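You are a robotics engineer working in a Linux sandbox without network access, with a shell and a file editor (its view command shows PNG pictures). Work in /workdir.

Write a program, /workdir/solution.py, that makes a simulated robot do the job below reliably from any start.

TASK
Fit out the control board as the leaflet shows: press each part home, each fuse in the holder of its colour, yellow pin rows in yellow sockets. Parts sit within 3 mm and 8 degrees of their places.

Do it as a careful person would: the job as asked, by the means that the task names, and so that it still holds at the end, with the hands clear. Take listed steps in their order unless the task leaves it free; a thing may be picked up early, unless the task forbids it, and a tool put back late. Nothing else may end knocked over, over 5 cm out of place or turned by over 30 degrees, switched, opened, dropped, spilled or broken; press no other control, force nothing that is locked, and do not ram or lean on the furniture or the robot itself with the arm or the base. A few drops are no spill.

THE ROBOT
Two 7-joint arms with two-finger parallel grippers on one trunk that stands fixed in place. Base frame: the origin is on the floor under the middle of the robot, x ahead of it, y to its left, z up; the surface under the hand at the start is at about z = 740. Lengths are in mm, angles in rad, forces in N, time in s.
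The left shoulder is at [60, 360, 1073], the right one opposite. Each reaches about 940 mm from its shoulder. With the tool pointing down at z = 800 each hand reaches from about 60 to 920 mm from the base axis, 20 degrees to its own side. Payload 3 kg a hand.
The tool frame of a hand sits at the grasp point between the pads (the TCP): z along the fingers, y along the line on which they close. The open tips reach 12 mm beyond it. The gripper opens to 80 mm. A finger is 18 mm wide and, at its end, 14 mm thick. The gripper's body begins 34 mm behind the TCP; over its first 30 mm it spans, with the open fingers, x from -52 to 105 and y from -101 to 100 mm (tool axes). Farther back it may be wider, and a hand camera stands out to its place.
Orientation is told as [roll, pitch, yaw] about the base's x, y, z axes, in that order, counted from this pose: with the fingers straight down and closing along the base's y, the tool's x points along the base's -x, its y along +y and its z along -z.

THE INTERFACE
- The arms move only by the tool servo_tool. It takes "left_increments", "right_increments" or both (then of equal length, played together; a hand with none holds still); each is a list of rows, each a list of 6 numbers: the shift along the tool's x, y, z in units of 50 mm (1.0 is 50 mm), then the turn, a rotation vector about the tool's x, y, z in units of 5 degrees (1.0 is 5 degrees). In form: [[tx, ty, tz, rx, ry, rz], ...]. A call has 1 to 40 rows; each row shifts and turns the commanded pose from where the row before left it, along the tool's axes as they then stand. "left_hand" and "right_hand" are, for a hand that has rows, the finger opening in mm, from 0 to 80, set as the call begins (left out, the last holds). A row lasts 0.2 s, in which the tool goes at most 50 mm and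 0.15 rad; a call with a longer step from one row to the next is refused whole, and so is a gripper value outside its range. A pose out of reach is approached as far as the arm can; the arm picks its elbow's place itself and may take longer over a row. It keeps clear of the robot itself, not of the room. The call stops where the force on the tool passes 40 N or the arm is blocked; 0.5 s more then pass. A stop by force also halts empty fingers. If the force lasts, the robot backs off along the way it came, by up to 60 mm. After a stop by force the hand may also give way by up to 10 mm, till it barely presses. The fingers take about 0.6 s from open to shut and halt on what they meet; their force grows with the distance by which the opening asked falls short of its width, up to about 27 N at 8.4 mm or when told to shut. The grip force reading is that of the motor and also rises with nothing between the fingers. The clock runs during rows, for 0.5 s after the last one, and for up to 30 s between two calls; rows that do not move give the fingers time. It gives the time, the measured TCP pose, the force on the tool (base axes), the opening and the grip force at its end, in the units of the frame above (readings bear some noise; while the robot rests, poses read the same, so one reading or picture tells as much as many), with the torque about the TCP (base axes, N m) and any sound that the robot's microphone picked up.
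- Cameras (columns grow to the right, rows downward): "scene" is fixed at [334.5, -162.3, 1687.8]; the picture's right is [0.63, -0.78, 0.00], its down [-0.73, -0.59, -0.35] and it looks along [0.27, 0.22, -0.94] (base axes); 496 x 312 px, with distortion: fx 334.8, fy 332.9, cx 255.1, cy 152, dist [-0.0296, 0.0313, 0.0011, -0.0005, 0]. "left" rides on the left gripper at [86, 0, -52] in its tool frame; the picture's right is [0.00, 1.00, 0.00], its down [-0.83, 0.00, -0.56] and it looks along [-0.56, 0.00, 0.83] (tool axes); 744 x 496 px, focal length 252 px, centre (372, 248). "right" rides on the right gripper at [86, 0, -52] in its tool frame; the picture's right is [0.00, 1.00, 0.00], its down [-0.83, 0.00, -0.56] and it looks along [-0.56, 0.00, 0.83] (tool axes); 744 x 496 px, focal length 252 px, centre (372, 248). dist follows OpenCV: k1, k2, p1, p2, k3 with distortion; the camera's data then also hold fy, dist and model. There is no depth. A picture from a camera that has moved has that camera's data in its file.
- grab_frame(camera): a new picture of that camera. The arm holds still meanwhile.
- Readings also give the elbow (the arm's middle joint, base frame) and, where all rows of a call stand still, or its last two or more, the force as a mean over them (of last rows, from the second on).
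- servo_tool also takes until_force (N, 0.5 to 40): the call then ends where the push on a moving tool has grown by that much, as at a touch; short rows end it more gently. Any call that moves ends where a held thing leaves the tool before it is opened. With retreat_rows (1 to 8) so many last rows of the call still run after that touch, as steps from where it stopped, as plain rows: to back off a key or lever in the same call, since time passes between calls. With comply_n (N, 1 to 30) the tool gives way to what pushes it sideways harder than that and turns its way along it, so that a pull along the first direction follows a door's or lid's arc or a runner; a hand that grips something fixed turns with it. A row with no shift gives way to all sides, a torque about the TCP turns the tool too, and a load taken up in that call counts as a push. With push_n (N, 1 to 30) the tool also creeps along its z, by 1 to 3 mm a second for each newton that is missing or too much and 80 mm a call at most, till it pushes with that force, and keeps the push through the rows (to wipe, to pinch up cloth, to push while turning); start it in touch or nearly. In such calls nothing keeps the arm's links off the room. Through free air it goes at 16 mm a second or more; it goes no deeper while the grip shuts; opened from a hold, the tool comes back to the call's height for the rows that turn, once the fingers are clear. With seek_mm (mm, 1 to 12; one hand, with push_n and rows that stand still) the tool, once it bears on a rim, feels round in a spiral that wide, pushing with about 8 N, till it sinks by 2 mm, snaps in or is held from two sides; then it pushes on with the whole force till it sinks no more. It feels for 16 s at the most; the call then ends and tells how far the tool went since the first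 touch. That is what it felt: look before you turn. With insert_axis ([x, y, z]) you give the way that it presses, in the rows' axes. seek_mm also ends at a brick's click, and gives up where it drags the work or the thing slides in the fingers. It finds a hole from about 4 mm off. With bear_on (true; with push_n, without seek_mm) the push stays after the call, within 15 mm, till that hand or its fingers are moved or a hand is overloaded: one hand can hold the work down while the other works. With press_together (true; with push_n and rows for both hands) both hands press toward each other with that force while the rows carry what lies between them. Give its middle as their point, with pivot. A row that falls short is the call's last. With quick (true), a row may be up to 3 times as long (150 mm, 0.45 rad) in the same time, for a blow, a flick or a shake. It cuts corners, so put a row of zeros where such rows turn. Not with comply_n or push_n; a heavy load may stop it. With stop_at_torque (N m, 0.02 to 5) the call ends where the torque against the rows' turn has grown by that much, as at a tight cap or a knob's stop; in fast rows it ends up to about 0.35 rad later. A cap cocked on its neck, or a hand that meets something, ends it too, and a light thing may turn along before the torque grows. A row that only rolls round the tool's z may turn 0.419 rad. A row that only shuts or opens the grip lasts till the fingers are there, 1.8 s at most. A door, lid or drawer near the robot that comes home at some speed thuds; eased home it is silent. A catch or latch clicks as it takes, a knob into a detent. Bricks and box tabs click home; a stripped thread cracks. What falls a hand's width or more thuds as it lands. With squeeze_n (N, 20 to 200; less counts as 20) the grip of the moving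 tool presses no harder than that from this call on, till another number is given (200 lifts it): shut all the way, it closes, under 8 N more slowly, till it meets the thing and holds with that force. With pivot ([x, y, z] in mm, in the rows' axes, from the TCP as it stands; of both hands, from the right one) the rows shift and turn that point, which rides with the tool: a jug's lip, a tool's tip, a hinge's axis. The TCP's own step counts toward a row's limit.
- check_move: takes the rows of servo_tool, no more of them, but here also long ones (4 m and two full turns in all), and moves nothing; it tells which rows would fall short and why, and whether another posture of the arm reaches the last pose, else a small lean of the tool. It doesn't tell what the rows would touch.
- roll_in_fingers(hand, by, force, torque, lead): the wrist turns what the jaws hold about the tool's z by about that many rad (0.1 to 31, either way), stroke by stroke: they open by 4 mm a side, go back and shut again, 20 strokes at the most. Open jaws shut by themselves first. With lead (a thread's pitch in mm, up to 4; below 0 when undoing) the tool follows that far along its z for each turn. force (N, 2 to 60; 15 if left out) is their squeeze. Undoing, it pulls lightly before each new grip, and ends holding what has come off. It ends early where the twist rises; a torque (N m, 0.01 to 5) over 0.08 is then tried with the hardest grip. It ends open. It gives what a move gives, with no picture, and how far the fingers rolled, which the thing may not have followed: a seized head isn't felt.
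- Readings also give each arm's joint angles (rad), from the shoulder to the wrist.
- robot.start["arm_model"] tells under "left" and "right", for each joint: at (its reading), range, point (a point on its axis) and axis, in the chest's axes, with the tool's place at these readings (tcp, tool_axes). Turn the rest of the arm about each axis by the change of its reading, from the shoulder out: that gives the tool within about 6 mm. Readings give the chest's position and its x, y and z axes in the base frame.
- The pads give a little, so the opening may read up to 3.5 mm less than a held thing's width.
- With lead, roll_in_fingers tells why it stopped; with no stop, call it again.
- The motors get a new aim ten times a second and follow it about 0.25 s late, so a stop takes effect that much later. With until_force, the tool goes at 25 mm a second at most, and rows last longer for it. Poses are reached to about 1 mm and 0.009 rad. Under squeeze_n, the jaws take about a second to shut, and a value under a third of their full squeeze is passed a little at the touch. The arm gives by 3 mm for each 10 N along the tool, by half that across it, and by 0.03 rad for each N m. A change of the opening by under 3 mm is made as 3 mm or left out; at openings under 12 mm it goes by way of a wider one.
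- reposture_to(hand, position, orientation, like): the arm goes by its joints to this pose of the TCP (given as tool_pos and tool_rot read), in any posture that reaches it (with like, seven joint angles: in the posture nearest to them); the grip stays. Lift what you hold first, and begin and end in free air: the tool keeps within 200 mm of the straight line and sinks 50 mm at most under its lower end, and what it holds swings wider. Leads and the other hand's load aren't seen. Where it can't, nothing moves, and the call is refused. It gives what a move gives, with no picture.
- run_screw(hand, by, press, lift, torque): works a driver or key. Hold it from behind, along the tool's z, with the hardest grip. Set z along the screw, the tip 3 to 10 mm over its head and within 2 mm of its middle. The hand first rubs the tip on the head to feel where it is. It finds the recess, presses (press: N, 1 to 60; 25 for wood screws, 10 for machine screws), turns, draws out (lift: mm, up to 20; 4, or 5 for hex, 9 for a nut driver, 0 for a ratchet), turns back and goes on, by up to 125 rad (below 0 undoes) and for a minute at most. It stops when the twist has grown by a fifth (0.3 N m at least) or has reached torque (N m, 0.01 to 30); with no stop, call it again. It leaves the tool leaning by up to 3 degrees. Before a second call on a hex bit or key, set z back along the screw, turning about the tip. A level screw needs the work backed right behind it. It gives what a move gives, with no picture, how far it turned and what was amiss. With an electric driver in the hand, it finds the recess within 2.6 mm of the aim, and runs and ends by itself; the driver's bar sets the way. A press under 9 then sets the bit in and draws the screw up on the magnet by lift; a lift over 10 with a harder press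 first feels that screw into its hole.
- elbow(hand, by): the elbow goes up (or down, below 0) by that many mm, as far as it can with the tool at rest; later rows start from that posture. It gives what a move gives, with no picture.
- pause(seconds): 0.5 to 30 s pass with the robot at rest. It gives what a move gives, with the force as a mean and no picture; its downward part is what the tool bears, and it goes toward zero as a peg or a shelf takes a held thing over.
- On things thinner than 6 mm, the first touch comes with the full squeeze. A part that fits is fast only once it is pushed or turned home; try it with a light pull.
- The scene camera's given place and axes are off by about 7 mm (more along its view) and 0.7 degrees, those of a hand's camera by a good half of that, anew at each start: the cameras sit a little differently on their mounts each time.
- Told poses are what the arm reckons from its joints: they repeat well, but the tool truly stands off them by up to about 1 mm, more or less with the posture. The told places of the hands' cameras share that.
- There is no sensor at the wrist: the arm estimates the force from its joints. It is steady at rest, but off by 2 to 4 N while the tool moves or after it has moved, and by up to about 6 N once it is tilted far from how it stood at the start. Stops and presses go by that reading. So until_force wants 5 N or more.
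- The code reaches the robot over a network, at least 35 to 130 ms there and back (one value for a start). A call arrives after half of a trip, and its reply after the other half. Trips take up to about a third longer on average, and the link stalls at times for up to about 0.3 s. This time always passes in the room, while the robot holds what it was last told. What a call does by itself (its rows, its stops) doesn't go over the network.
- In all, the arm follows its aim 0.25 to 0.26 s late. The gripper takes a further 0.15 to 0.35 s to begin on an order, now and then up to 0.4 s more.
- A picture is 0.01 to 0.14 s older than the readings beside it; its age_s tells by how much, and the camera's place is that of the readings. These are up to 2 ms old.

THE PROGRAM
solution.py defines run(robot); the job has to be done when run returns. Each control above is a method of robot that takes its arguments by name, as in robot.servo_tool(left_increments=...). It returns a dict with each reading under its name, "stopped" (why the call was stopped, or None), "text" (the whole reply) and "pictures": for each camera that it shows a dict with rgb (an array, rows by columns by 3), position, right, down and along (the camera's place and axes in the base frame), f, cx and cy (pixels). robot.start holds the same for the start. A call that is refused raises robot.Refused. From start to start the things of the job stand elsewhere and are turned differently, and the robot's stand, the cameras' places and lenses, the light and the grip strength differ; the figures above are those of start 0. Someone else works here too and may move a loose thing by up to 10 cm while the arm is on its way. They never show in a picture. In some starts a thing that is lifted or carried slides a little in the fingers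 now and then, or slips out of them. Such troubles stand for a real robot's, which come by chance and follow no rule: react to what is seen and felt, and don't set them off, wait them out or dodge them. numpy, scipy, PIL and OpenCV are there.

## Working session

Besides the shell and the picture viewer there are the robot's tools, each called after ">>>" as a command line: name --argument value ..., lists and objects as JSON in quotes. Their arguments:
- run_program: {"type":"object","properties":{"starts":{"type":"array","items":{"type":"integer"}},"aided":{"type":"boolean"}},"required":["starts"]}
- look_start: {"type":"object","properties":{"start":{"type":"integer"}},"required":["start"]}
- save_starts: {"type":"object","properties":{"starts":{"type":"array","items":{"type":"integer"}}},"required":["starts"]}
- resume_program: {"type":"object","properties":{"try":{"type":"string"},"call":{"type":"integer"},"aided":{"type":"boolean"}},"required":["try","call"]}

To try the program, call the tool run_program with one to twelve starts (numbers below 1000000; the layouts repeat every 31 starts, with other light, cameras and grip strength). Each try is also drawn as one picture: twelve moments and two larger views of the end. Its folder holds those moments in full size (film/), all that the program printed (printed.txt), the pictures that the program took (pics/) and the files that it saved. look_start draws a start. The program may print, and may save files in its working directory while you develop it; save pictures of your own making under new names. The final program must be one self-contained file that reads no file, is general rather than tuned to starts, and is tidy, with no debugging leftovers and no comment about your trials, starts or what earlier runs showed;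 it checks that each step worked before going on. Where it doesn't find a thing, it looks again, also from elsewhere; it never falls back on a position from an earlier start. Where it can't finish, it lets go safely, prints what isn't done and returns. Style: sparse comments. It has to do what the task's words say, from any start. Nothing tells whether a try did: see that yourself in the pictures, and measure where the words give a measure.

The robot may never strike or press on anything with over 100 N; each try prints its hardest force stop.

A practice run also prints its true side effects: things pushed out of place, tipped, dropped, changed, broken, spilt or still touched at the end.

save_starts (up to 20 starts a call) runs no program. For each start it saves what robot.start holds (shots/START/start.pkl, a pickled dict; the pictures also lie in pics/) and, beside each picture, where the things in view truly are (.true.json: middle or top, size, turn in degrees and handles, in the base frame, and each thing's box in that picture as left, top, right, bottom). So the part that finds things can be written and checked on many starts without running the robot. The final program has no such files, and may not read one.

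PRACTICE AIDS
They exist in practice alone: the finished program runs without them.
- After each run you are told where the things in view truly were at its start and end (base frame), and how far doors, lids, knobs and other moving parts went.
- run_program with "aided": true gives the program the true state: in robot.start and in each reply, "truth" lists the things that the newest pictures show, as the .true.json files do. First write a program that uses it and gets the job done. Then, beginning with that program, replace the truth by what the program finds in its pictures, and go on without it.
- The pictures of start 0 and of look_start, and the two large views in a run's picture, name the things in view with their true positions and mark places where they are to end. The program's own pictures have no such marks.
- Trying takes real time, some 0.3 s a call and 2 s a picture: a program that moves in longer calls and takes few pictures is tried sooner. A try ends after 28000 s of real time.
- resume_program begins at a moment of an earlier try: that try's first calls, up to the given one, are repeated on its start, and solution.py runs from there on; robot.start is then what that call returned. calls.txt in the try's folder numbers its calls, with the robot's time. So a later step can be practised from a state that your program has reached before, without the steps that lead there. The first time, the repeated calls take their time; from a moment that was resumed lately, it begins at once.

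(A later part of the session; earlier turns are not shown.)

```bash
cd /workdir && cat src/55* src/60* src/62*
```

```text
# ---------------------------------------------------------------- the board and the cameras

def board_patches(view, board, marks, step=1):
    patches = []
    for shape, lead in marks:
        pose = board @ lead
        if view.sees(apply(pose, shape.centre)):
            near = [(s, board @ p) for s, p in marks if p is not lead and norm(p[:3, 3] - lead[:3, 3]) < 42]
            patches.append(Patch(view, shape, apply(pose, shape.verts), 6 * step, step, 4 if step == 1 else 2,
                                 near + view.things, strict=0.05 if step == 1 else 0.5, lead=lead))
    return [patch for patch in patches if not patch.empty]


def finger_patches(view, tool, width, step=1, things=()):
    corners = list(product((0, 19), (-11, 12), (-9, 9)))
    pair = fingers(width)
    return [Patch(view, shape, apply(tool @ lead, corners), 5 * step, step, 4 if step == 1 else 2,
                  [(shape, tool @ pair[1 - k][1]), *things][width > 20:], strict=0.05 if step == 1 else 0.5, lead=lead)
            for k, (shape, lead) in enumerate(pair)]


def whitener(information, degrees, mm):
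    """Weights for the error of a pose measured in pictures, which is never below the given floor."""
    spread = 9 * inv(information + stiffness(30, 100)) + inv(stiffness(degrees, mm))
    return np.linalg.cholesky(inv(spread)).T


def find_board(views, around, reach, cell):
    """Matches a coloured plan of the board, at any turn, with views laid flat; gives a pose and its score."""
    plan = np.full((126, 176, 3), 40, np.float32)
    plan[8:118, 8:168] = PAINT["board"]
    for _, prisms, at in SEATS:
        for outline, low, high, paint in prisms:
            if high > low:
                cv2.fillConvexPoly(plan, np.round(np.add(outline, at[:2]) + (87.5, 62.5)).astype(np.int32), PAINT[paint])
    plan = blurred(chroma(cv2.resize(plan, (176 // cell, 126 // cell), interpolation=cv2.INTER_AREA)), 1)
    steps, best = np.arange(-reach - 90, reach + 90, cell), (-1, None)
    maps = [chroma(blurred(view.image, 1)) for view in views]
    for yaw in range(0, 360, 4):
        plane = shift(*around[:2], TABLE - TABLE_TOP + 3) @ turn(z=yaw)
        score = 0
        for view, colours in zip(views, maps):
            flat = np.nan_to_num(view.sample(lattice(plane, steps, steps), colours))
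            flat[::2, ::2] += 0.02
            score = score + cv2.dilate(cv2.matchTemplate(flat, plan, cv2.TM_CCOEFF_NORMED), np.ones((len(views),) * 2))
        _, top, _, (u, v) = cv2.minMaxLoc(score / len(views))
        if top > best[0]:
            best = top, plane @ shift(steps[u] + 88 - cell / 2, steps[v] + 63 - cell / 2, -3)
    return best[::-1]


def fit_board(view, board, marks=MARKS, steps=(3, 2, 1), doubt=(2, 6)):
    """The board's pose as one view shows it, what is known of it, and the sharpness of the fit."""
    prior = board, stiffness(*doubt)
    for step in steps:
        patches = board_patches(view, board, marks, step)
        if len(patches) < 4:
            return board, np.zeros((6, 6)), 0.0
        board, _, information = fit(patches, board, prior)
    return board, information, sharpness(patches, board)


def sight_fingers(hand, views, starts):
    """Where the fingers stand in the tool's frame, by views that show them at some openings."""
    def patches(tool, step):
        return [patch for view in views for patch in finger_patches(view, tool, view.width, step)]

    for view in views:
        view.pose, view.blur = hand.mount, hand.blur
    prior = np.eye(4), stiffness(0.001, 6)
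    tried = [fit(patches(start, 3), start, prior, rounds=5)[0] for start in starts]
    tool = max(tried, key=lambda tool: sum(patch.gain(tool) for patch in patches(tool, 2)))
    for step in (2, 1):
        tool = fit(patches(tool, step), tool, prior)[0]
    return placed(np.eye(4), tool[:3, 3])


def hand_eye(hand, sightings, board):
    """The camera's mount and the level board that agree with sightings: tool pose, board in the camera, weights."""
    def misfit(x):
        mount, pose = exp(x[:6]) @ hand.mount, board @ exp(x[6:])
        errors = [weights @ log(inv(tool @ mount @ seen) @ pose) for tool, seen, weights in sightings]
        return np.r_[np.ravel(errors), x[:3] / 0.008, x[3:6] / 1.5, pose[2, :2] / 0.0007]

    x = least_squares(misfit, np.zeros(12), loss="soft_l1").x
    return exp(x[:6]) @ hand.mount, board @ exp(x[6:])


def misfit_at(view, board, blur):
    view.blur = blur
    return sum(patch.compare(board, False)[0] for patch in board_patches(view, board, MARKS))


# ---------------------------------------------------------------- getting to know the bench

FLOORS = Boxes.spanning((-900, 900, -420, 700, -200, TABLE_TOP), (-270, 270, -110, 110, -200, KIT_TOP),
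                        (-88, 88, -63, 63, -200, 0))
FIXTURES = Boxes.joined(
    [FLOORS, Boxes.spanning(*((x * 78, x * 97, y * 49, y * 73, KIT_TOP, 1.5) for x in (-1, 1) for y in (-1, 1)))]
    + [Boxes.around(shape).at(lead) for shape, lead in NESTS + MARKS[:len(SEATS)]])
UNCHARTED = Boxes.spanning(*((side * 410, side * 700, -200, 200, TABLE_TOP, TABLE_TOP + 110) for side in (-1, 1)))
LEAFLET_LEAN = 35
ASIDE = 0, -50, 50


def leaflet_boxes(foot, half=215):
    """The room of a leaflet that leans back from a foot line along x."""
    return Boxes.spanning((-half, half, 0, 120, -20, 330)).at(foot @ turn(x=-LEAFLET_LEAN))


def white_balance(view, board):
    """The gains that make the table in front of the kit board grey."""
    table = view.sample(lattice(board @ shift(z=TABLE_TOP), np.arange(-330, 330, 5), np.arange(-260, -140, 5))) + 1
    tint = np.nanmedian((table / table.mean(2, keepdims=True)).reshape(-1, 3), 0)
    return 1 / np.clip(np.nan_to_num(tint, nan=1), 0.8, 1.25)


class Bench(Cell):
    """Finds the board, sets the cameras right and learns what stands around."""

    def __init__(self, robot):
        super().__init__(robot)
        self.seated, self.foot, self.clutter = {}, None, None
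        self.tried, self.inspected, self.empty, self.unsure = [], [], [], set()
        self.surveys = self.nudges = 0

    def set_board(self, board, doubt=0.0):
        self.board = board
        leaflet = leaflet_boxes(board @ shift(0, 130, TABLE_TOP), 330) if self.foot is None else leaflet_boxes(self.foot)
        clutter = [UNCHARTED.at(board)] + (self.clutter or [])
        seated = [part.kind.boxes.at(self.seat(k)) for k, part in self.seated.items()]
        self.fixed = Boxes.joined([FIXTURES.at(board).grown(doubt), leaflet] + clutter + seated)

    def seat(self, k):
        return self.board @ MARKS[k][1]

    def things(self, without=None):
        known = [(shape, self.board @ lead) for shape, lead in [(TRAY, np.eye(4))] + NESTS + MARKS]
        known += [(part.kind.shape, self.seat(k)) for k, part in self.seated.items()]
        return known + [(part.kind.shape, part.pose) for part in self.loose if part is not without]

    def glance(self, hand, point, distance, yaw, lean):
        """Looks at a point from about there; None if the hand cannot get near such a pose."""
        changes = np.array(list(product((0, 15, 35, 70), (0, -25, 25, -55, 55), (0, -10, 12, 26, 40))))
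        poses = [hand.facing(point, distance + d, yaw + y, lean + tip) for d, y, tip in changes]
        if self.choose(hand, poses, abs(changes) @ (0.04, 0.04, 0.06)) is not None:
            return hand.look()

    def locate_board(self, views):
        for attempt, hand in enumerate(self.hands * 3):
            board, score = find_board(views, (640, 0), 280, 3)
            if score > 0.35:
                return self.set_board(board, 15)
            self.park(hand.other)
            view = self.glance(hand, (620, hand.side * 60 * attempt, TABLE), 380, 0, 25)
            views = [view] if view else views
        raise Trouble("the board is not to be seen")

    def calibrate(self, hand):
        """Sets a hand's camera by its fingers and by the board; gives the board's pose as this arm finds it."""
        hand.grip(46)
        views = [self.glance(hand, apply(self.board, (-150 * hand.side, -250, TABLE_TOP)), 210, 0, 5) or hand.look()]
        hand.grip(14)
        views.append(hand.look())
        hand.gain = hand.gain * white_balance(views[0], self.board)
        starts = [shift(a / 2, b, a * 0.87) for a, b in product((-5, 0, 5), (-4, 0, 4))]
        hand.mount = inv(sight_fingers(hand, views, starts)) @ hand.mount
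        hand.grip(0)
        sightings, board, side = [], self.board, hand.side
        for distance, yaw, lean in ((190, 0, 10), (150, -55 * side, 28), (140, 0, 34), (145, 0, 5), (150, 60, 26),
                                    (150, 110, 22), (170, 30, 18), (170, -30, 18), (210, 0, 25)):
            view = self.glance(hand, board[:3, 3], distance, yaw, lean) if len(sightings) < 6 else None
            if view is None:
                continue
            seen, information, sharp = fit_board(view, board) if sightings else (board, None, 0)
            if sharp < 0.15:
                seen, information, sharp = fit_board(view, find_board([view], board[:3, 3], 50, 2)[0])
            if sharp > 0.15:
                if len(sightings) == 1:
                    hand.blur = min((0.35, 0.5, 0.7, 0.9, 1.2, 1.5), key=lambda blur: misfit_at(view, seen, blur))
                sightings.append((view.tool, inv(view.pose) @ seen, whitener(information, 0.1, 0.3)))
                board = seen if len(sightings) == 1 else board
                self.set_board(board, 3)
        if len(sightings) < 3:
            raise Trouble(f"the {hand.name} camera does not make out the board")
        hand.mount, board = hand_eye(hand, sightings, board)
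        return board

    def prepare(self):
        self.locate_board([hand.look() for hand in self.hands])
        boards = []
        for hand in self.hands:
            self.park(hand.other)
            boards.append(self.calibrate(hand))
        self.set_board(level(between(*boards, 0.5)))

    def sweep(self, hand, count):
        """Views of the half of the bench on this hand's side; later sweeps reach farther and look from other sides."""
        self.park(hand.other)
        hand.grip(0)
        spots = [(40, -90, -20, 8), (160, -90, 20, 8), (280, -80, -10, 8), (280, 100, 25, 22), (170, 110, -25, 22),
                 (50, 120, 20, 22)]
        if count:
            front = TABLE_EDGE + 110 - self.board[0, 3]
            spots = [(290, front, 0, 8), (90, front, 0, 8)] + spots + [(30, 0, 0, 5)]
        views = [self.glance(hand, apply(self.board, (-x * hand.side, y, KIT_TOP)), 185,
                             -(yaw + ASIDE[count % 3]) * hand.side, lean) for x, y, yaw, lean in spots]
        return [view for view in views if view]


# ---------------------------------------------------------------- ways to hold a part

class Grasps:
    """Tool poses in a part's frame, each with the width held, the fingers' play on opening, and a cost."""

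    def __init__(self, pose, width, cost, play=2.0):
        self.pose, self.width = pose, width
        self.cost, self.play = cost + 0 * width, play + 0 * width

    @staticmethod
    def of(hand):
        """The grasp in which a hand has its part."""
        return Grasps(inv(hand.held.pose)[None], np.array([hand.span]), 0)

    def __getitem__(self, index):
        return Grasps(self.pose[index], self.width[index], self.cost[index], self.play[index])

    def __len__(self):
        return len(self.width)

    def __add__(self, other):
        return Grasps(*(np.concatenate([getattr(self, key), getattr(other, key)]) for key in ("pose", "width", "cost", "play")))

    def dearer(self, cost):
        """The same grasps at an added cost, without those that it rules out."""
        return Grasps(self.pose, self.width, self.cost + cost, self.play)[np.isfinite(self.cost + cost)]

    def moved(self, before, after=np.eye(4)):
        return Grasps(before @ self.pose @ after, self.width, self.cost, self.play)

    def fingers(self, play=None):
        return finger_boxes(self.width, self.width + 2 * (self.play if play is None else play), swept=True).at(self.pose)

    def bearings(self):
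        """Numbers the different orientations; gives the cheapest grasp of each and every grasp's number."""
        order = np.argsort(self.cost)
        keys = np.round(self.pose[order, :3, :3].reshape(-1, 9) * 50 + 0.123).astype(int)
        _, first, number = np.unique(keys, axis=0, return_index=True, return_inverse=True)
        return order[first], number.ravel()[np.argsort(order)]


def face_grasps(shape, axis, cell=0.6):
    """The grasps that close on a part's body along its x (0) or y (1), from all round that axis."""
    u, z = (grid.ravel() for grid in np.meshgrid(np.arange(-21 + cell / 2, 21, cell), np.arange(-12 + cell / 2, 24, cell)))
    low, high = shape.low[:, :, None], shape.high[:, :, None]
    inside = (low[:, 1 - axis] < u) & (u < high[:, 1 - axis]) & (low[:, 2] < z) & (z < high[:, 2])
    far, near = np.where(inside, high[:, axis], -99).max(0), np.where(inside, low[:, axis], 99).min(0)
    points = np.c_[u * axis, u * (1 - axis), z][far > near]
    far, near = far[far > near], near[far > near]
    side, depth = (grid.reshape(-1, 1) for grid in np.meshgrid(np.arange(-14, 15, 2), np.arange(-22, 9, 1.0)))
    found = None
    for angle in range(0, 360, 15):
        tool = shift(*shape.centre) @ turn(z=90 * (1 - axis)) @ turn(y=angle)
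        across, _, along = apply(inv(tool), points).T
        across, along = abs(across - side), along - depth
        lane = (across < PAD_HALF + 1) & (along < PAD_TIP + 1)
        outer, inner = np.where(lane, far, -99).max(1, keepdims=True), np.where(lane, near, 99).min(1, keepdims=True)
        touch = (across < PAD_HALF - 0.5) & (along > PAD_ROOT) & (along < PAD_TIP - 0.5)
        touch = (touch & (far > outer - 0.7) & (near < inner + 0.7) & (points[:, 2] > 0)).astype(float)
        count = touch.sum(1) + 1e-6
        middle = touch @ points / count[:, None]
        spread = np.sqrt(np.maximum(touch @ (points ** 2).sum(1) / count - (middle ** 2).sum(1), 1e-6))
        lopsided = abs(middle[:, 1 - axis])
        overlap = np.maximum((touch * (PAD_TIP - along)).max(1), 0.5)
        cost = 6 / spread + 25 / (count * cell ** 2) + 4 / overlap + 0.12 * lopsided + 0.002 * (side ** 2)[:, 0]
        poses = np.tile(tool, (len(side), 1, 1))
        poses[:, :3, 3] += side * tool[:3, 0] + depth * tool[:3, 2] + (outer + inner) / 2 * np.eye(3)[axis]
        some = Grasps(poses, (outer - inner)[:, 0], cost)[cost < 9]
        found = found + some if found else some
    return found


def rough_grasps(kind, pose):
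    """Grasps from above at any turn, in the base frame; they only serve to carry a part."""
    boxes = kind.boxes.at(pose)
    cube = np.array(list(product(np.linspace(-1, 1, 9), repeat=3)))
    points = np.concatenate([apply(middle, cube * size[:3]) for middle, size in zip(boxes.poses, boxes.sizes)])
    side, depth = (grid.reshape(-1, 1) for grid in np.meshgrid(np.arange(-9, 10, 3), np.arange(-18, 3, 1.0)))
    found = kind.grasps[:0]
    for yaw, lean in product(range(0, 180, 15), (0, -15, 15, -30, 30)):
        tool = shift(*apply(pose, kind.weight)) @ turn(z=yaw) @ DOWN @ turn(y=lean)
        x, y, z = apply(inv(tool), points).T
        inside = np.minimum(PAD_HALF - abs(x - side), PAD_TIP - z + depth)
        ends, spots = [], []
        for sign in (1, -1):
            ends.append(np.where(inside > -1, sign * y, -99).max(1, keepdims=True))
            touch = (inside > 1.2) & (z - depth > PAD_ROOT) & (sign * y > ends[-1] - 1.5)
            spots.append(touch @ np.c_[x, z] / np.where(touch.any(1), touch.sum(1), np.nan)[:, None])
        width = (ends[0] + ends[1])[:, 0]
        cost = 2 + 10 * norm(spots[0] - spots[1], axis=1) / width + 0.12 * norm(spots[0] + spots[1], axis=1)
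        cost += 0.1 * abs(side[:, 0]) + 0.15 * np.maximum(-6 - depth[:, 0], 0)
        poses = np.tile(tool, (len(side), 1, 1))
        poses[:, :3, 3] += np.c_[side, (ends[0] - ends[1]) / 2, depth] @ tool[:3, :3].T
        found += Grasps(poses, width, cost)[(width > 3) & (cost < 14)]
    return found.dearer(7 * kind.pricks(found.moved(inv(pose))))


def with_room(grasps, obstacles, both_ways=True):
    """Those of some grasps, given in the base frame, that leave the hand room; the fingers get the play that suits."""
    grasps = grasps[grasps.pose[:, 2, 2] < -0.6]
    gap = grasps.fingers(1.5).gap(obstacles, 3)
    grasps = grasps.dearer(np.where(gap > 0.1, 0.8 / np.maximum(gap, 0.6), np.inf))
    plays, raised = np.array([1.5, 2.5, 3.5, 5.0]), grasps.moved(shift(z=3))
    slack = np.array([np.minimum(raised.fingers(play).gap(obstacles, 5) * 1.3 + 0.3, play) for play in plays])
    grasps.play = plays[slack.argmax(0)]
    grasps = grasps.dearer(3 / np.maximum(slack.max(0), 0.1) + 2.5 * (1 + grasps.pose[:, 2, 2]))
    if both_ways:
        grasps += grasps.moved(np.eye(4), turn(z=180))
    gap = np.minimum(*(PALM.at(grasps.pose @ shift(z=-back)).gap(obstacles, 20) for back in (0, STANDOFF)))
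    return grasps.dearer(np.where(gap > 5, 6 / np.maximum(gap, 5), np.inf))


def couples(giving, taking, count=6):
    """The best pairs of grasps by which two hands can hold a part at once, as indices and costs."""
    i, j = np.nonzero(giving.pose[:, :3, 2] @ taking.pose[:, :3, 2].T < 0.06)
    (ones, one), (others, other) = giving.bearings(), taking.bearings()
    sort = one[i] * len(others) + other[j]
    sorts, index = np.unique(sort, return_inverse=True)
    a, b = giving[ones[sorts // len(others)]], taking[others[sorts % len(others)]]
    roomy = (PALM.at(a.pose @ shift(z=-8)).gap(PALM.at(b.pose @ shift(z=-8)), 8) > -2)[index]
    i, j, sort = i[roomy], j[roomy], sort[roomy]
    cost, found = giving.cost[i] + taking.cost[j], {}
    order = np.argsort(cost)[np.unique(np.geomspace(2000, len(cost) + 2000, 20000).astype(int)[1:-1]) - 2000] if len(i) else i
    for batch in np.array_split(order, len(order) // 1000 + 1) if len(order) else ():
        if len(found) >= count and sorted(pair[0] for pair in found.values())[count - 1] < cost[batch[0]] + 1.5:
            break
        a, b = giving[i[batch]], taking[j[batch]]
        near = a.fingers(2).gap(b.fingers(3), 4)
        batch, a, b, near = batch[near > 0.7], a[near > 0.7], b[near > 0.7], near[near > 0.7]
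        far = np.minimum(PALM.at(a.pose).gap(PALM.at(b.pose) + b.fingers(3), 15), PALM.at(b.pose).gap(a.fingers(2), 15))
        for k, total in zip(batch[far > 4], (cost[batch] + 5 / near + 16 / np.maximum(far, 4))[far > 4]):
            found[sort[k]] = min(found.get(sort[k], (np.inf,)), (total, i[k], j[k]))
    return sorted(found.values())[:count]
```

```bash
cd /workdir && cat src/65*
```

```text
# ---------------------------------------------------------------- finding the parts

PLAN_X, PLAN_Y = np.arange(-440, 440, 1.5), np.arange(-430, 240, 1.5)


def floor_under(points):
    """Height of the table, the kit board or the control board under points, in the board's frame."""
    x, y = abs(points[..., 0]), abs(points[..., 1])
    return np.select([(x < 88) & (y < 63), (x < 270) & (y < 110)], [0, KIT_TOP], TABLE_TOP)


HUES = {"red": (-25, 12), "green": (95, 165), "blue": (205, 243), "purple": (243, 300)}
TELLTALES = {"driver": "blue", "blue fuse": "blue", "red fuse": "red", "display": "red", "radio": "purple",
             "plug": "green", "relay": "any"}


def hues_of(image, on_board=False):
    """Masks by hue; on the green board only a green that is lighter than its surroundings counts."""
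    hue, saturation, light = np.moveaxis(cv2.cvtColor(image, cv2.COLOR_RGB2HSV), 2, 0)
    strong = (saturation > 0.27) & (saturation * light > 12)
    masks = {name: strong & ((hue - low) % 360 < high - low) for name, (low, high) in HUES.items()}
    if np.any(on_board):
        masks["green"] &= ~on_board | (light > 8 + 1.4 * cv2.medianBlur(np.clip(light, 0, 255).astype(np.uint8), 61))
    return masks


def telltales(view, board, known):
    """Maps of a picture, by hue, and for anything off-colour or sharp-edged; known things are left out."""
    def over(z, x, y, middle=0):
        return (abs(view.ground(board @ shift(0, middle, z))) < (x, y)).all(2)

    image, tray = blurred(view.image, 0.9), over(0, 98, 74) | over(KIT_TOP, 98, 74)
    wood = over(KIT_TOP, 267, 107)
    lines = (over(KIT_TOP, 273, 113) | over(TABLE_TOP, 273, 113)) & ~wood | over(KIT_TOP, 34, 8, -95)
    plain = ~(view.covered(known, 4) | lines | tray)
    light = np.log(image + 25)
    edges = np.hypot(cv2.Sobel(light, -1, 1, 0), cv2.Sobel(light, -1, 0, 1)).max(2)
    edges = cv2.morphologyEx(np.clip(edges * 2 - 0.7, 0, 1) * plain, cv2.MORPH_CLOSE, np.ones((7, 7)))
    colour = np.clip(strangeness(image, np.where(plain, wood, 0.5)) / (5 + 0.08 * image.mean(2)) - 0.5, 0, 1)
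    layers = hues_of(image, tray)
    foreign = over(0, 79, 54) & (layers["green"] | (image[..., 1] < 1.1 * image[..., ::2].max(2)))
    foreign = cv2.morphologyEx(foreign.astype(np.float32), cv2.MORPH_OPEN, np.ones((6, 6)))
    layers["any"] = np.where(tray, foreign, np.maximum(edges * 0.7, colour))
    blank = np.where(view.covered(view.things, 5), np.nan, ~view.covered(known[1 + len(NESTS):], 4))
    return {name: (layer * blank).astype(np.float32) for name, layer in layers.items()}


def evidence(views, board, known):
    """The telltale maps of many views merged into plans of the bench, and the plans' grid."""
    plan = lattice(np.eye(4), PLAN_X, PLAN_Y)
    plan[..., 2] = floor_under(plan) + 6
    points, totals, weights = apply(board, plan), dict.fromkeys([*HUES, "any"], 0), 0.1
    for view in views:
        flat = {name: view.sample(points, layer) for name, layer in telltales(view, board, known).items()}
        weight = (200 / norm(points - view.pose[:3, 3], axis=2)) ** 5 * np.isfinite(flat["any"])
        totals, weights = {name: totals[name] + np.nan_to_num(flat[name]) * weight for name in flat}, weights + weight
    on_table = points[..., 0] > TABLE_EDGE + 10
    return {name: (total / weights * on_table).astype(np.float32) for name, total in totals.items()}, plan


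def thickest(signs, plan, start, radius):
    """Climbs from a spot to the middle of the evidence round it; gives that and the area of evidence there."""
    for _ in range(8):
        weight = signs * (norm(plan[..., :2] - start[:2], axis=2) < radius)
        start = (np.tensordot(weight, plan, 2) + 1e-3 * start) / (weight.sum() + 1e-3)
    return start, weight.sum() * (plan[0, 1, 0] - plan[0, 0, 0]) ** 2


class Kind:
    """A sort of part, with the ways in which it can lie on a flat top."""

    def __init__(self, name):
        self.name, self.shape = name, Shape(PARTS[name])
        self.boxes = Boxes.around(self.shape)
        self.twins = [np.eye(4), turn(z=180)] if "fuse" in name else [np.eye(4)]
        low, high = self.shape.low, self.shape.high
        self.weight = np.average((low + high) / 2, 0, (high - low).prod(1))
        self.pins, self.top = -low[:, 2].min(), high[:, 2].max()
        self.hue, self.outline = TELLTALES[name], Shape(merged(PARTS[name]))
        self.hue_weight = 100 * (name in ("driver", "radio", "relay"))
        planes, downs = ConvexHull(self.shape.verts).equations, []
        for plane in planes:
            down = plane[:3]
            foot = self.weight - down * (down @ self.weight + plane[3])
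            fresh = all(apply(twin, down) @ other < 0.995 for other in downs for twin in self.twins)
            if fresh and (planes @ np.r_[foot, 1]).max() < 0.3:
                downs.append(down)
        self.rests = [align(down, (0, 0, -1)) for down in downs]
        middle = shift(*self.shape.centre) if name == "plug" else shift(z=self.top / 2)
        tips = {"relay": (0, 90, 180, 270), "plug": (0, 180)}.get(name, (0, 180)[:len(self.twins)])
        self.lookalikes = np.array([middle @ turn(y=tip) @ turn(z=yaw) @ inv(middle)
                                    for tip in tips for yaw in (0, 180)[:3 - len(self.twins)]])

    @cached_property
    def grasps(self):
        return face_grasps(self.shape, 0) + face_grasps(self.shape, 1)

    def pricks(self, grasps):
        """Which of some grasps would press on the points of the pins."""
        pins = Boxes(*(field[self.boxes.poses[:, 2, 3] < 0] for field in (self.boxes.poses, self.boxes.sizes)))
        close = finger_boxes(grasps.width - 5).at(grasps.pose).gap(pins) < 1
        return close & (abs(grasps.pose[..., 2, 1]) > 0.2) & (self.name != "plug")

    def lying(self, turned, at, floor):
        pose = shift(*at) @ turned @ shift(*-self.shape.centre)
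        return shift(z=floor - apply(pose, self.shape.verts)[:, 2].min()) @ pose

    def differ(self, a, b):
        centre = shift(*self.shape.centre)
        return min((apart(a @ twin @ centre, b @ centre) for twin in self.twins), key=lambda d: d[1])

    def alike(self, a, b, degrees=10):
        return norm(apply(a - b, self.shape.centre)) < degrees / 3 and any(
            ((a @ twin)[:3, :3] * b[:3, :3]).sum() > 1 + 2 * np.cos(np.radians(degrees)) for twin in self.twins)


KINDS = {name: Kind(name) for name in PARTS}


class Part:
    """A part as last seen; its pose is in the base frame, or in the tool's while it is held.

    lead is the misfit by which this pose has beaten those that look like it."""

    def __init__(self, kind, pose, lead=0.0):
        self.kind, self.pose, self.lead = kind, pose, lead

    def at(self, pose):
        return Part(self.kind, pose, self.lead)

    @property
    def middle(self):
        return apply(self.pose, self.kind.shape.centre)


def settled(part, board):
    """The part laid exactly on the table or the kit board, if it was seen to lie about so."""
    kind, up = part.kind, part.pose[2, :3]
    floor = board[2, 3] + floor_under(apply(inv(board) @ part.pose, kind.weight))
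    rest = max(((rest @ twin)[2, :3] for rest in kind.rests for twin in kind.twins), key=lambda rest: rest @ up)
    pose = kind.lying(frame(part.pose[:3, :3]) @ align(rest, up), part.middle, floor)
    mm, degrees = kind.differ(pose, part.pose)
    flat = mm < 2.5 and degrees < 8 and kind.boxes.at(pose).gap(FLOORS.at(board)) > -1
    return part.at(pose) if flat else part


def held_still(kind, pose, degrees, mm):
    """A prior on a pose, its spreads given in the base's axes about the part's middle."""
    link = carry(shift(*kind.shape.centre) @ frame(pose[:3, :3].T))
    return pose, link.T @ stiffness(degrees, mm) @ link


def part_patches(kind, views, things, points, step, border=2):
    patches = [Patch(view, kind.shape, points, border, step, 3 if step == 1 else 2, things + view.things, plain=1,
                     strict=0.3 if step == 1 else 1) for view in views]
    return [patch for patch in patches if not patch.empty]


def bare_misfit(patches):
    return max(sum(patch.compare(None, False)[0] for patch in patches), 1)


def recognise(kind, priors, views, things, oddness):
    """Fits guesses at a part's pose to views of a spot, ever finer; gives the best.

    oddness tells for a kind and its poses by how many mm these float or sink into the bench."""
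    best, middle = [(prior[0], prior) for prior in priors], shift(*kind.shape.centre)
    ways = np.r_[np.eye(3), -np.eye(3)]
    tips = [middle @ turn(*12 * way) @ inv(middle) for way in ways] + [np.eye(4)]
    for step, count, slack, keep, jogs in ((2, 2, 0.7, 4, []), (2, 3, 0.7, 4, tips),
                                           (1, 3, 0.4, 1, [shift(*1.2 * way) for way in ways])):
        best += [(best[0][0] @ jog, held_still(kind, best[0][0] @ jog, 15, 4)) for jog in jogs]
        window = np.concatenate([apply(pose, kind.outline.verts) for pose, _ in best])
        patches = part_patches(kind, views[:count], things, window, step, 5)
        poses, costs, _ = zip(*(fit(patches, pose, prior, slack, 10) for pose, prior in best))
        odd = np.maximum(oddness(kind, np.array(poses)) - 2 * slack - 0.5, 0)
        kept = []
        for k in np.argsort(np.divide(costs, bare_misfit(patches)) + 0.03 * odd):
            if len(kept) < keep and not any(kind.alike(poses[k], other) for other, _ in kept):
                kept.append((poses[k], best[k][1]))
        best = kept
    return Part(kind, best[0][0])


def likeliest(parts, views, things):
    """Of parts of different kinds, the one that best explains the same window of some views; in a tie the larger."""
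    def misfit(part):
        patches = part_patches(part.kind, views, things, window, 1, 5)
        return fit(patches, part.pose, held_still(part.kind, part.pose, 1, 0.7), 0.4, 4)[1] / part.kind.shape.radius ** 0.5

    window = np.concatenate([apply(part.pose, part.kind.outline.verts) for part in parts])
    return min(parts, key=misfit)


def refine(part, views, things, prior, slack=0.4):
    """The part as some views show it, starting from the pose of the prior."""
    pose = prior[0]
    for step in (2, 1):
        patches = part_patches(part.kind, views, things, apply(pose, part.kind.shape.verts), step, 4 + 4 * step)
        pose = fit(patches, pose, prior, slack)[0]
    return part.at(pose)


def right_way_round(part, views, things, oddness):
    """The part, or the same with its pins elsewhere or its rows swapped, whichever the views favour."""
    kind, odd = part.kind, oddness(part.kind, part.pose @ part.kind.lookalikes)
    likes = kind.lookalikes[odd < odd[0] + 3]
    costs = np.r_[-part.lead / 2, np.zeros(len(likes) - 1)]
    for patch in part_patches(kind, views, things, np.concatenate([apply(part.pose @ like, kind.outline.verts) for like in likes]), 1, 6):
        tries = []
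        for _ in range(2):
            like = likes[1 + np.argmin(tries[0][1:]) if tries and len(likes) > 1 else 0]
            body = fit([patch], part.pose @ like, held_still(kind, part.pose @ like, 2, 0.8), 0, 8)[0] @ inv(like)
            tries.append([patch.colour_misfit(body @ like, kind.hue_weight) for like in likes])
        costs += np.min(tries, 0)
    best = costs.argmin()
    return Part(kind, part.pose @ likes[best], np.delete(costs, best).min(initial=costs[best] + 1000) - costs[best])


def plainness(part, views, things):
    """How well views bear out a part: its sharpness, and the share of the misfit that it takes away."""
    patches = part_patches(part.kind, views, things, apply(part.pose, part.kind.shape.verts), 1, 8)
    pose = fit(patches, part.pose, held_still(part.kind, part.pose, 0.5, 0.3), 0, 4)[0]
    return sharpness(patches, pose), 1 - sum(patch.compare(pose, False)[0] for patch in patches) / bare_misfit(patches)


def likeness(part, views):
    """How much of the contrast between a part's paints some views show where it is drawn; 1 if all."""
    shape, pairs = part.kind.shape, [np.zeros((2, 1))]
    paints = np.r_[np.zeros((1, 4)), np.c_[COLOURS[shape.tints // 6], np.ones(len(shape.tints))]].astype(np.float32)
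    for patch in part_patches(part.kind, views, [], apply(part.pose, shape.verts), 1):
        drawn = paints[patch.draw(shape, patch.to_camera @ part.pose)[0]]
        drawn = blurred(cv2.resize(drawn, (patch.w, patch.h), interpolation=cv2.INTER_AREA), patch.blur)
        pair = np.log(np.array([drawn[..., :3], patch.image])[:, drawn[..., 3] > 0.9].reshape(2, -1) + 30)
        pairs.append(pair - pair.sum(1, keepdims=True) / max(pair.shape[1], 1))
    drawn, seen = np.concatenate(pairs, 1)
    return drawn @ seen / (drawn @ drawn + 1)


def all_turns(count):
    """Orientations spread evenly."""
    k = np.arange(count) + 0.5
    near, far = np.sqrt(k / count), np.sqrt(1 - k / count)
    a, b = 2 * np.pi * k / np.sqrt(2), 2 * np.pi * k / 1.533751168755204
    turns = Rotation.from_quat(np.c_[near * np.sin(a), near * np.cos(a), far * np.sin(b), far * np.cos(b)])
    return np.array([frame(rot) for rot in turns.as_matrix()])


def grain(dx, dy):
    """Edges as two channels that do not tell light-to-dark from dark-to-light; strong ones count alike."""
    return np.stack([dx * dx - dy * dy, 2 * dx * dy], -1) / (dx * dx + dy * dy + 1)[..., None]


def flat_signs(view, kind, grid, floor, things):
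    """For a view laid flat: how well each spot suits a part's own hue, brass and greys, and its edges."""
    image = blurred(view.image, 0.9)
    image[view.covered(things, 1)] = np.nan
    flat = view.sample(grid, image)
    seen = cv2.erode(np.isfinite(flat[..., 0]).astype(np.float32), np.ones((3, 3)))
    flat = np.nan_to_num(flat) + 1
    hues, warmth = hues_of(flat, floor == 0), (flat @ WARM) / (flat @ GREY + 25) / (WOOD @ WARM)
    coloured, wooden = np.any(list(hues.values()), 0), floor == KIT_TOP
    light = np.log(flat + 20) * 2.2
    edges = grain(cv2.Sobel(light, -1, 1, 0), cv2.Sobel(light, -1, 0, 1)).mean(2)
    own = 1.6 * hues.get(kind.hue, coloured) - 0.6
    brass = (1 - wooden) * (np.clip(warmth * 2 - 0.6, 0, 1) - 0.3) - 0.5 * coloured
    greys = wooden * (np.clip(1.6 - warmth * 2, 0, 1) - 0.6) - 0.7 * coloured
    return (np.dstack([own, brass, greys, 3 * blurred(edges, 1)]) * seen[..., None]).astype(np.float32)


def flat_models(kind, poses, eye, at, half):
    """What flat_signs would like to see of a part at each of many poses, 1 mm to the pixel."""
    shape, size = kind.outline, 2 * half + 1
    sheets = np.zeros((len(poses), size, size), np.uint8)
    rays = poses[:, None, :3, 3] + shape.verts @ poses[:, :3, :3].transpose(0, 2, 1) - eye
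    corners = (eye + rays * (at[2] - eye[2]) / rays[..., 2:] - at)[..., :2] + half
    tints, labels = np.unique(shape.tints, return_inverse=True)
    for sheet, uv, seen in zip(sheets, np.round(corners * 16).astype(np.int32), inv(poses)[:, :3] @ np.r_[eye, 1]):
        for k in shape.order(seen):
            cv2.fillConvexPoly(sheet, uv[shape.faces[k]], int(labels[k]) + 1, cv2.LINE_8, 4)
    sheets = sheets.reshape(-1, size)
    paints = COLOURS[tints // 6].astype(np.float32)
    own = np.any(list(hues_of(paints[None]).values()), 0)[0]
    brass = ~own & (paints @ WARM > 30)
    sorts = np.r_[np.zeros((1, 3)), np.c_[own, brass, ~own & ~brass]].astype(np.float32)
    shades = blurred(np.r_[np.zeros((1, 4)), np.c_[sorts[1:, 0] + 1, paints.mean(1) / 100, np.cos(tints), np.sin(tints)]].astype(np.float32)[sheets], 0.6)
    edges = grain(*(cv2.Sobel(shades, -1, *order) for order in ((1, 0), (0, 1)))).mean(2)
    return np.dstack([sorts[sheets], edges]).reshape(len(poses), -1)


def shortlist(kind, views, things, board, at, perch, reach=14, keep=20):
    """The poses near a spot, lying flat, leaning or perched that high, that correlate best with two views, as priors."""
    spot, half = apply(inv(board), at), int(kind.shape.radius * 1.15) + 2
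    floors = np.unique(floor_under(spot + np.array(list(product((-20, 20), (-20, 20), (0,)))))) + board[2, 3]
    floors = floors[-1:] + perch if perch else floors
    at = np.r_[at[:2], floors.mean() + 8]
    flat = [kind.lying(turn(z=yaw) @ rest, at, floor) for floor in floors if not perch
            for rest in kind.rests for yaw in range(0, 360, 10)]
    leaning = [kind.lying(turned, at, floors[0] + 2) for turned in all_turns(1000)]
    poses, steps, score = np.array(flat + leaning), np.arange(-half - reach, half + reach + 1.0), 0
    grid = lattice(shift(*at), steps, steps)
    for view in views[:2]:
        eye = view.pose[:3, 3]
        under = apply(inv(board), eye + (grid - eye) * (board[2, 3] + KIT_TOP - eye[2]) / (at[2] - eye[2]))
        signs = flat_signs(view, kind, grid, floor_under(under), things + view.things)
        windows = sliding_window_view(signs, (2 * half + 1, 2 * half + 1, 5)).reshape((2 * reach + 1) ** 2, -1)
        match = np.concatenate([flat_models(kind, some, eye, at, half) @ windows.T for some in np.array_split(poses, 12)])
        match = match.reshape(len(poses), 2 * reach + 1, -1)
        match[len(flat):] = 0.97 * maximum_filter(match[len(flat):], (1, 3, 3))
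        score = score + match
    score, guesses = score.reshape(len(poses), -1), []
    for k in np.argsort(-score.max(1))[:300]:
        pose = shift(*np.array(divmod(score[k].argmax(), 2 * reach + 1))[::-1] - reach) @ poses[k]
        lies, same = k < len(flat), [prior[0] for lay, prior in guesses if lay == (k < len(flat))]
        if len(same) < keep // 2 and not any(kind.alike(pose, other, 22) for other in same):
            guesses.append((lies, held_still(kind, pose, *(((0.7, 0.7, 15), (4, 4, 0.25)) if lies else (15, 4)))))
    return [prior for _, prior in guesses]


def best_views(views, at):
    """The views that show a spot, the nearest first."""
    def shows(view):
        u, v = view.project(at).astype(int)
        return view.sees(at, 28) and not view.covered(view.things, 14)[v, u]

    return sorted(filter(shows, views), key=lambda view: norm(view.pose[:3, 3] - at))


def kit_piece(board, at):
    """The bit of the kit board near a spot."""
    x, y, _ = apply(inv(board), at)
    (x0, x1), (y0, y1) = np.clip((x - 65, x + 65), -270, 270), np.clip((y - 65, y + 65), -110, 110)
    if x0 == x1 or y0 == y1:
        return []
    return [(Shape([block((x0 + x1) / 2, (y0 + y1) / 2, x1 - x0, y1 - y0, TABLE_TOP, KIT_TOP - 0.3, "wood")]), board)]


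def find_leaflet(signs):
    """The foot of the leaflet in the board's frame: the longest line in a plan of evidence that has clear table before it."""
    best, step = (0, None), PLAN_X[1] - PLAN_X[0]
    for yaw in np.arange(-20, 20.1, 0.5):
        along = lattice(turn(z=yaw), PLAN_X, np.arange(60, 260, step))
        cells = ((along[..., :2] - (PLAN_X[0], PLAN_Y[0])) / step).astype(np.float32)
        turned = cv2.remap(signs, cells[..., 0], cells[..., 1], cv2.INTER_LINEAR)
        line = cv2.blur(turned[6:] - turned[:-6], (int(420 / step), 3), borderType=cv2.BORDER_CONSTANT)
        _, top, _, (u, v) = cv2.minMaxLoc(line)
        if top > best[0]:
            best = top, shift(*along[v + 6, u, :2], TABLE_TOP) @ turn(z=yaw) @ shift(y=2)
    return best[1] if best[0] > 0.3 else None


def find_heaps(signs):
    """Where the plan shows things much larger than a part, and the room to leave them, in the board's frame."""
    solid = cv2.morphologyEx((signs > 0.4).astype(np.uint8), cv2.MORPH_OPEN, np.ones((9, 9)))
    _, labels, stats, _ = cv2.connectedComponentsWithStats(solid)
    cut = (stats[:, 0] == 0) | (stats[:, 0] + stats[:, 2] == len(PLAN_X))
    large, spans = np.flatnonzero(stats[:, 4] > np.where(cut, 80, 1800))[1:], []
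    for u, v, wide, deep, _ in stats[large]:
        x0, x1 = PLAN_X[u] - 250 * (u == 0), PLAN_X[u + wide - 1] + 250 * (u + wide == len(PLAN_X))
        y0, y1 = PLAN_Y[v], PLAN_Y[v + deep - 1]
        spans += [(x0 + 10, x1 - 10, y0, y1, TABLE_TOP, TABLE_TOP + 30)]
        spans += [(x0 + 60, x1 - 60, y0 - 20, y1 + 20, TABLE_TOP, TABLE_TOP + 140)] * int(x1 - x0 > 150)
    return cv2.dilate(np.isin(labels, large).astype(np.uint8), np.ones((17, 17))) > 0, spans


def peaks(signs, plan, least, radius=13):
    """Spots where the evidence is thickest, the strongest first."""
    signs, spots = blurred(signs, 4), []
    while signs.max() > least and len(spots) < 12:
        v, u = np.unravel_index(signs.argmax(), signs.shape)
        spots.append(plan[v, u])
        cv2.circle(signs, (int(u), int(v)), radius, 0, -1)
    return spots
```

```bash
cd /workdir && cat src/70* src/75*
```

```text
class Finder(Bench):
    """Finds the loose parts and how they lie."""

    def missing(self):
        """The kinds of which not all parts are accounted for."""
        known = [part.kind.name for part in self.loose + list(self.seated.values()) + [h.held for h in self.hands] if part]
        wanted = [name for name, _, _ in SEATS]
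        return [kind for name, kind in KINDS.items() if known.count(name) < wanted.count(name)]

    def chart(self, views):
        """Plans of what is not yet explained; notes the leaflet and large things on the way."""
        signs, plan = evidence(views, self.board, self.things())
        foot = find_leaflet(signs["any"]) if self.foot is None else inv(self.board) @ self.foot
        paper = np.zeros(plan.shape[:2], bool)
        if foot is not None:
            self.foot, across = self.board @ foot, apply(inv(foot), plan)
            paper = (across[..., 1] > -8) & (abs(across[..., 0]) < 215 + across[..., 1])
        heaps, spans = find_heaps(signs["any"] * ~paper)
        if self.clutter is None:
            self.clutter = [Boxes.spanning(span).at(self.board) for span in spans]
        self.set_board(self.board)
        return {hue: layer * ~(paper | heaps) for hue, layer in signs.items()}, plan

    def on_floor(self, at):
        return np.r_[at[:2], self.board[2, 3] + floor_under(apply(inv(self.board), at)) + 6]

    def on_board(self, at):
        return (abs(apply(inv(self.board), at)[:2]) < (92, 67)).all()

    def close_views(self, at):
        """Two near views of a spot, from sides that change with each visit."""
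        views, aside = [], ASIDE[sum(norm(at - spot) < 15 for spot in self.inspected) % 3]
        self.inspected.append(at)
        for hand in sorted(self.hands, key=lambda hand: hand.side * (self.board[1, 3] - at[1])):
            self.clear_away(hand.other, at)
            if hand.width < 70 and not hand.held:
                hand.grip(80)
            views += filter(None, [self.glance(hand, at, 105, yaw + aside, 26) for yaw in (-45, 45)])
            if len(views) > 1:
                break
        return views

    def oddness(self, kind, poses):
        boxes = kind.boxes.at(poses)
        return np.maximum(-boxes.gap(FLOORS.at(self.board)), boxes.gap(self.scenery()))

    def identify(self, kinds, views, at):
        """The part of one of these kinds that best fits some views of a spot, and how plainly it shows."""
        known, parts = self.things(), []
        things = known + kit_piece(self.board, at)
        ways = list(product((known, []), (0, 8, 16))) if self.on_board(at) else [(known, 0)]
        for kind in kinds:
            priors = [prior for hidden, perch in ways for prior in shortlist(kind, views, hidden, self.board, at, perch)]
            parts.append(recognise(kind, priors, views, things, self.oddness))
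        part = right_way_round(likeliest(parts, views[:3], things), views[:3], things, self.oddness)
        part = refine(part, views[:3], things, held_still(part.kind, part.pose, 1, 0.7))
        belief = np.interp(likeness(part, views[:2]), (0.15, 0.35), (0, 1)) * (self.oddness(part.kind, part.pose) < 5)
        return settled(part, self.board), sum(plainness(part, views[:2], things)) * belief

    def inspect(self, kinds, at, views):
        """Looks closely at a spot, twice if in doubt, and notes the part there, if any; adds to the views."""
        part, score = None, 0
        for _ in range(2):
            close = self.close_views(at)
            best = best_views(close, at) + best_views(views, at)
            views += close
            if best:
                part, score = max((part, score), self.identify(kinds, best, at), key=lambda found: found[1])
            if not 0.15 < score < 0.6:
                break
        taken = [other.middle for other in self.loose + [other.at(self.seat(k)) for k, other in self.seated.items()]]
        found = part and score > (0.55 if part.kind.hue == "any" else 0.28) and all(norm(part.middle - spot) > 7 for spot in taken)
        trace("inspect", at.round(), part and part.kind.name, score, part and part.lead, views=part and best[:2],
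              things=part and [(part.kind.shape, part.pose)])
        if found:
            self.loose.append(part)
            self.unknown = [place for place in self.unknown if norm((place - part.middle)[:2]) > 22]
        return found

    def search(self, views):
        """Looks closely at whatever the views hint at, coloured things first, till all parts are found."""
        for hues, least in ((list(HUES), 0.1), (list(HUES), 0.06), (["any"], 0.25), (["any"], 0.13)):
            if not self.missing():
                break
            signs, plan = self.chart(views)
            self.unknown = [apply(self.board, spot) for spot in peaks(signs["any"], plan, 0.45)]
            spots = [(hue, apply(self.board, thickest(signs[hue], plan, spot, 17)[0]))
                     for hue in hues for spot in peaks(signs[hue], plan, least, 22 if hue == "any" else 13)]
            for hue, at in sorted(spots, key=lambda spot: spot[1][1] * (len(hues) > 1)):
                kinds = [kind for kind in self.missing() if hue in (kind.hue, "any")]
                near = [part.middle for part in self.loose if hue in (part.kind.hue, "any")]
                near += [place for sort, place in self.empty if sort == hue]
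                if kinds and all(norm((at - place)[:2]) > 12 for place in near):
                    kinds += [part.kind for part in self.loose if part.kind.hue == hue]
                    if not self.inspect(list(dict.fromkeys(kinds)), at, views):
                        self.empty.append((hue, at))
        self.unknown = []

    def survey(self):
        """Looks over the whole bench; what may have been mistaken for a missing part is looked at afresh."""
        missing = self.missing()
        self.loose = [part for part in self.loose if all(kind is part.kind or kind.hue != part.kind.hue for kind in missing)]
        self.empty, self.surveys = [], self.surveys + 1
        self.search([view for hand in self.hands[::-1] for view in self.sweep(hand, self.surveys - 1)])

    def look_for(self, kind, at, fell=False):
        """Finds a part again: where it should be, then round there, then all over the bench."""
        at, views = self.on_floor(at), []
        if not fell and self.inspect([kind], at, views):
            return
        hand = self.hands[int(at[1] < self.board[1, 3])]
        self.clear_away(hand.other, at)
        hand.grip(0)
        self.search(views + [view for view in (self.glance(hand, at, 210, yaw, 12) for yaw in (-40, 40)) if view])
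        if kind in self.missing():
            self.survey()


# ---------------------------------------------------------------- planning a part's way to its seat

HANDOVER, DETOUR = 2.0, 40.0
ROCKING = {"radio": 8, "display": 2, "driver": 1}  # gripped across its pin rows, a part may tip when an end pin catches


class Planner(Finder):
    """Chooses grasps, and places for the hands to meet."""

    def within_reach(self, hand, grasps, obstacles):
        if not len(grasps):
            return grasps
        first, number = grasps.bearings()
        return grasps.dearer(self.postures(hand, grasps.pose[first], obstacles)[1][number])

    def at_seat(self, hand, grasps, k, both_ways=False):
        """Those of some grasps, in the part's frame, with which a hand can put the part into a seat."""
        obstacles, found = self.scenery(), grasps[:0]
        for twin in KINDS[SEATS[k][0]].twins:
            seat = self.seat(k) @ twin
            roomy = with_room(grasps.moved(seat), obstacles, both_ways)
            aside = ((roomy.pose[:, :3, 3] - seat[:3, 3] - (0, 0, 6)) * roomy.pose[:, :3, 0]).sum(1)
            rocking = ROCKING.get(SEATS[k][0], 0) * abs(roomy.pose[:, :3, 1] @ seat[:3, 0])
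            roomy = roomy.dearer(22 * (1 + roomy.pose[:, 2, 2]) + 0.05 * aside ** 2 + rocking)
            found += self.within_reach(hand, roomy, obstacles).moved(inv(seat))
        return found

    def lifts(self, part, grasps):
        """For each hand, those of some grasps by which it can lift a loose part; ones like those tried are dearer."""
        obstacles = self.scenery(part)
        grasps = with_room(grasps, obstacles)
        for tool in self.tried:
            near = norm(grasps.pose[:, :3, 3] - tool[:3, 3], axis=1) < 25
            grasps = grasps.dearer(near * (1 + 4 * (abs(grasps.pose[:, :3, 1] @ tool[:3, 1]) > 0.9)
                                           + 4 * (grasps.pose[:, :3, 2] @ tool[:3, 2] > 0.99)))
        picks = [(hand, self.within_reach(hand, grasps, obstacles).moved(inv(part.pose))) for hand in self.hands]
        return [(hand, some) for hand, some in picks if len(some)]

    def routes(self, part, k, ends):
        """Ways to pick a part up, as (cost, hand, grasp, whether that leads on to seat k or only does for carrying)."""
        ways = []
        for hand, picks in self.lifts(part, part.kind.grasps.moved(part.pose)):
            ways.append((picks.cost.min() + DETOUR, hand, picks[picks.cost.argmin()], False))
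            if part.kind.name == SEATS[k][0]:
                direct = self.at_seat(hand, picks, k)
                if len(direct):
                    same = abs(picks.pose - direct.pose[direct.cost.argmin()]).max((1, 2)).argmin()
                    ways.append((direct.cost.min(), hand, picks[same], True))
                ways += [(cost + HANDOVER, hand, picks[i], True) for cost, i, _ in couples(picks, ends[hand.other], 2)]
        if all(way[0] > DETOUR + 8 for way in ways):
            ways += [(picks.cost.min() + DETOUR + 4, hand, picks[picks.cost.argmin()], False)
                     for hand, picks in self.lifts(part, rough_grasps(part.kind, part.pose))]
        return ways

    def strokes(self, part):
        """Ways to sweep the shut fingers past a corner of a part, the best first, as (cost, hand, tool pose, shift along its y)."""
        kind, obstacles, middle, ways = part.kind, self.scenery(part), shift(*part.middle), []
        floor, length = apply(part.pose, kind.shape.verts)[:, 2].min(), kind.shape.radius + 9
        sense = next((np.sign(angle) for angle in (20, -20, 40, -40, 60, -60) if len(with_room(
            kind.grasps.moved(middle @ turn(z=angle) @ inv(middle) @ part.pose), obstacles))), 0)
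        for side, way in product((-1, 1), repeat=2):
            tools = np.array([middle @ turn(z=yaw) @ DOWN @ turn(y=lean) @ shift(side * (PAD_HALF + 4), -way * (length + 8))
                              for yaw in range(0, 360, 10) for lean in (0, -15, 15, -30, 30)])
            high = tools[:, 2, 3] + PAD_TIP * tools[:, 2, 2] - PAD_HALF * abs(tools[:, 2, 0]) - floor - 2
            tools[:, :3, 3] -= tools[:, :3, 2] * (high / tools[:, 2, 2])[:, None]
            ahead = np.array([shift(*(4 * side * tool[:3, 0] - 14 * way * tool[:3, 1]) * (-1, -1, 0) + (0, 0, 8)) for tool in tools])
            crowded = 8 - kind.boxes.at(ahead @ part.pose).gap(obstacles, 8)
            starts = Grasps(tools, np.zeros(len(tools)), crowded + 4 * side * way * sense)
            for step in (0.5, 0.5, -1):
                starts = with_room(starts, obstacles, False).moved(np.eye(4), shift(y=step * way * length))
            for hand in self.hands:
                some = self.within_reach(hand, starts, obstacles)
                ways += [(some.cost[n], hand, some.pose[n], way * length) for n in np.argsort(some.cost)[:2]]
        return sorted(ways, key=lambda way: way[0])

    def stages(self, sides, heights):
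        """Spots over the table before the kit board."""
        return [(self.board[0, 3] - x, y, TABLE + z) for x, y, z in product((105, 140, 175, 215), sides, heights)]

    def pairings(self, hand, tools, others, cost):
        """The best few of many pairs of poses that the two arms can take at once, each as its number and two postures."""
        scenery, hint = self.scenery(), cost + np.random.default_rng(0).random(len(cost)) * 3
        order, keep = np.argsort(hint)[:np.isfinite(hint).sum()], []
        while len(order) and len(keep) < 400:
            batch, order = order[:1000], order[1000:]
            keep += list(batch[(PALM.at(tools[batch]) + PALM.at(others[batch])).gap(scenery) > 25])
        keep = keep[:400]
        if not keep:
            return []
        mine, effort = self.postures(hand, tools[keep], scenery)
        its, more = self.postures(hand.other, others[keep], scenery)
        arms = hand.chain.links(mine), hand.other.chain.links(its)
        room = np.minimum((arms[0] + PALM.at(tools[keep])).gap(arms[1]), arms[0].gap(PALM.at(others[keep])))
        total = np.where(room > 20, cost[keep] + effort + more, np.inf)
        best = []
        for n in np.argsort(total)[:np.isfinite(total).sum()]:
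            if len(best) < 4 and all(np.divide(apart(others[keep[n]], others[k]), (50, 30)).max() > 1 for k, _, _ in best):
                best.append((keep[n], mine[n], its[n]))
        return best

    def meetings(self, hand, links, costs):
        """Places for both hands, the best first, with the other tool at one of some poses in this tool's frame.

        Each is the pose's number, this tool's pose and the two postures."""
        turns = [turn(z=yaw) @ turn(x=tip) @ turn(y=roll)
                 for yaw, tip, roll in product((-35, 0, 35), (-25, 0, 25), range(0, 360, 30))]
        places = np.array([shift(*spot) @ turned for spot in self.stages((-70, 0, 70), (55, 80, 115, 170)) for turned in turns])
        tools = np.concatenate([places @ align((0, 0, 1) - link[:3, 2], (0, -hand.side, 0)) for link in links])
        number = np.repeat(np.arange(len(links)), len(places))
        others = tools @ np.array(links)[number]
        rise = np.maximum(tools[:, 2, 2], others[:, 2, 2])
        cost = np.array(costs)[number] + 0.6 * self.peril(tools[:, :3, 3]) + np.where(rise < 0.3, np.maximum(rise, -0.2), np.inf)
        return [(number[n], tools[n], mine, its) for n, mine, its in self.pairings(hand, tools, others, cost)]

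    def showings(self, hand):
        """Poses and postures of both hands in which both cameras see a held part, at right angles, against bare table."""
        middle = np.array([0, 0, 12])
        own = unit(hand.mount[:3, 3] - middle)
        places = np.array([shift(*spot) @ turn(z=yaw) for spot in self.stages((-60, 60), (55, 70, 90, 120, 160))
                           for yaw in range(0, 360, 20)])
        holder, tools, others, spots = PALM + finger_boxes(30) + LUMP.at(shift(z=10)), [], [], []
        for side, ahead, roll in product((-1, 1), (0.3, 0.5), range(0, 360, 30)):
            way = unit((0, side, 0) + ahead * np.cross(own, (0, 1, 0)))
            link = shift(*middle + 105 * way) @ align((0, 0, 1), -way) @ turn(z=roll) @ turn(x=-18) @ inv(hand.other.mount)
            if (PALM + finger_boxes(0, 80)).at(link).gap(holder) > SWING_ROOM:
                tools.append(places @ align(own + way, (0, 0, 1)) @ shift(*-middle))
                others.append(tools[-1] @ link)
                rays = np.array([own, way]) @ tools[-1][:, :3, :3].transpose(0, 2, 1)
                spots.append(places[:, None, :3, 3] - rays * (places[:, 2:3, 3:] - TABLE) / rays[..., 2:])
        tools, others, spots = np.concatenate(tools), np.concatenate(others), np.concatenate(spots)
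        bare = np.minimum(-110 - apply(inv(self.board), spots)[..., 1], spots[..., 0] - TABLE_EDGE).min(1)
        cost = np.maximum(70 - bare, 0) / 8 + 0.6 * self.peril(tools[:, :3, 3])
        for poses, side in ((tools, hand.side), (others, -hand.side)):
            cost += 3 * np.maximum(poses[:, 1, 2] * side + 0.2, 0) + 3 * np.maximum(-poses[:, 0, 2] - 0.2, 0)
        return [(tools[n], mine, others[n], its) for n, mine, its in self.pairings(hand, tools, others, cost)]

    def bring_together(self, hand, tool, mine, other, its):
        """Takes both hands to their poses; the empty one first makes way for the one that has the part."""
        body = hand.other.body(hand.other.pose) + hand.other.chain.links(hand.other.joints)[0]
        path = hand.joints + (mine - hand.joints) * np.linspace(0, 1, 12)[:, None]
        if self.room(hand, path, body).min() < SWING_ROOM + 5:
            self.park(hand.other)
        self.travel(hand, tool, mine)
        self.travel(hand.other, other, its)
```

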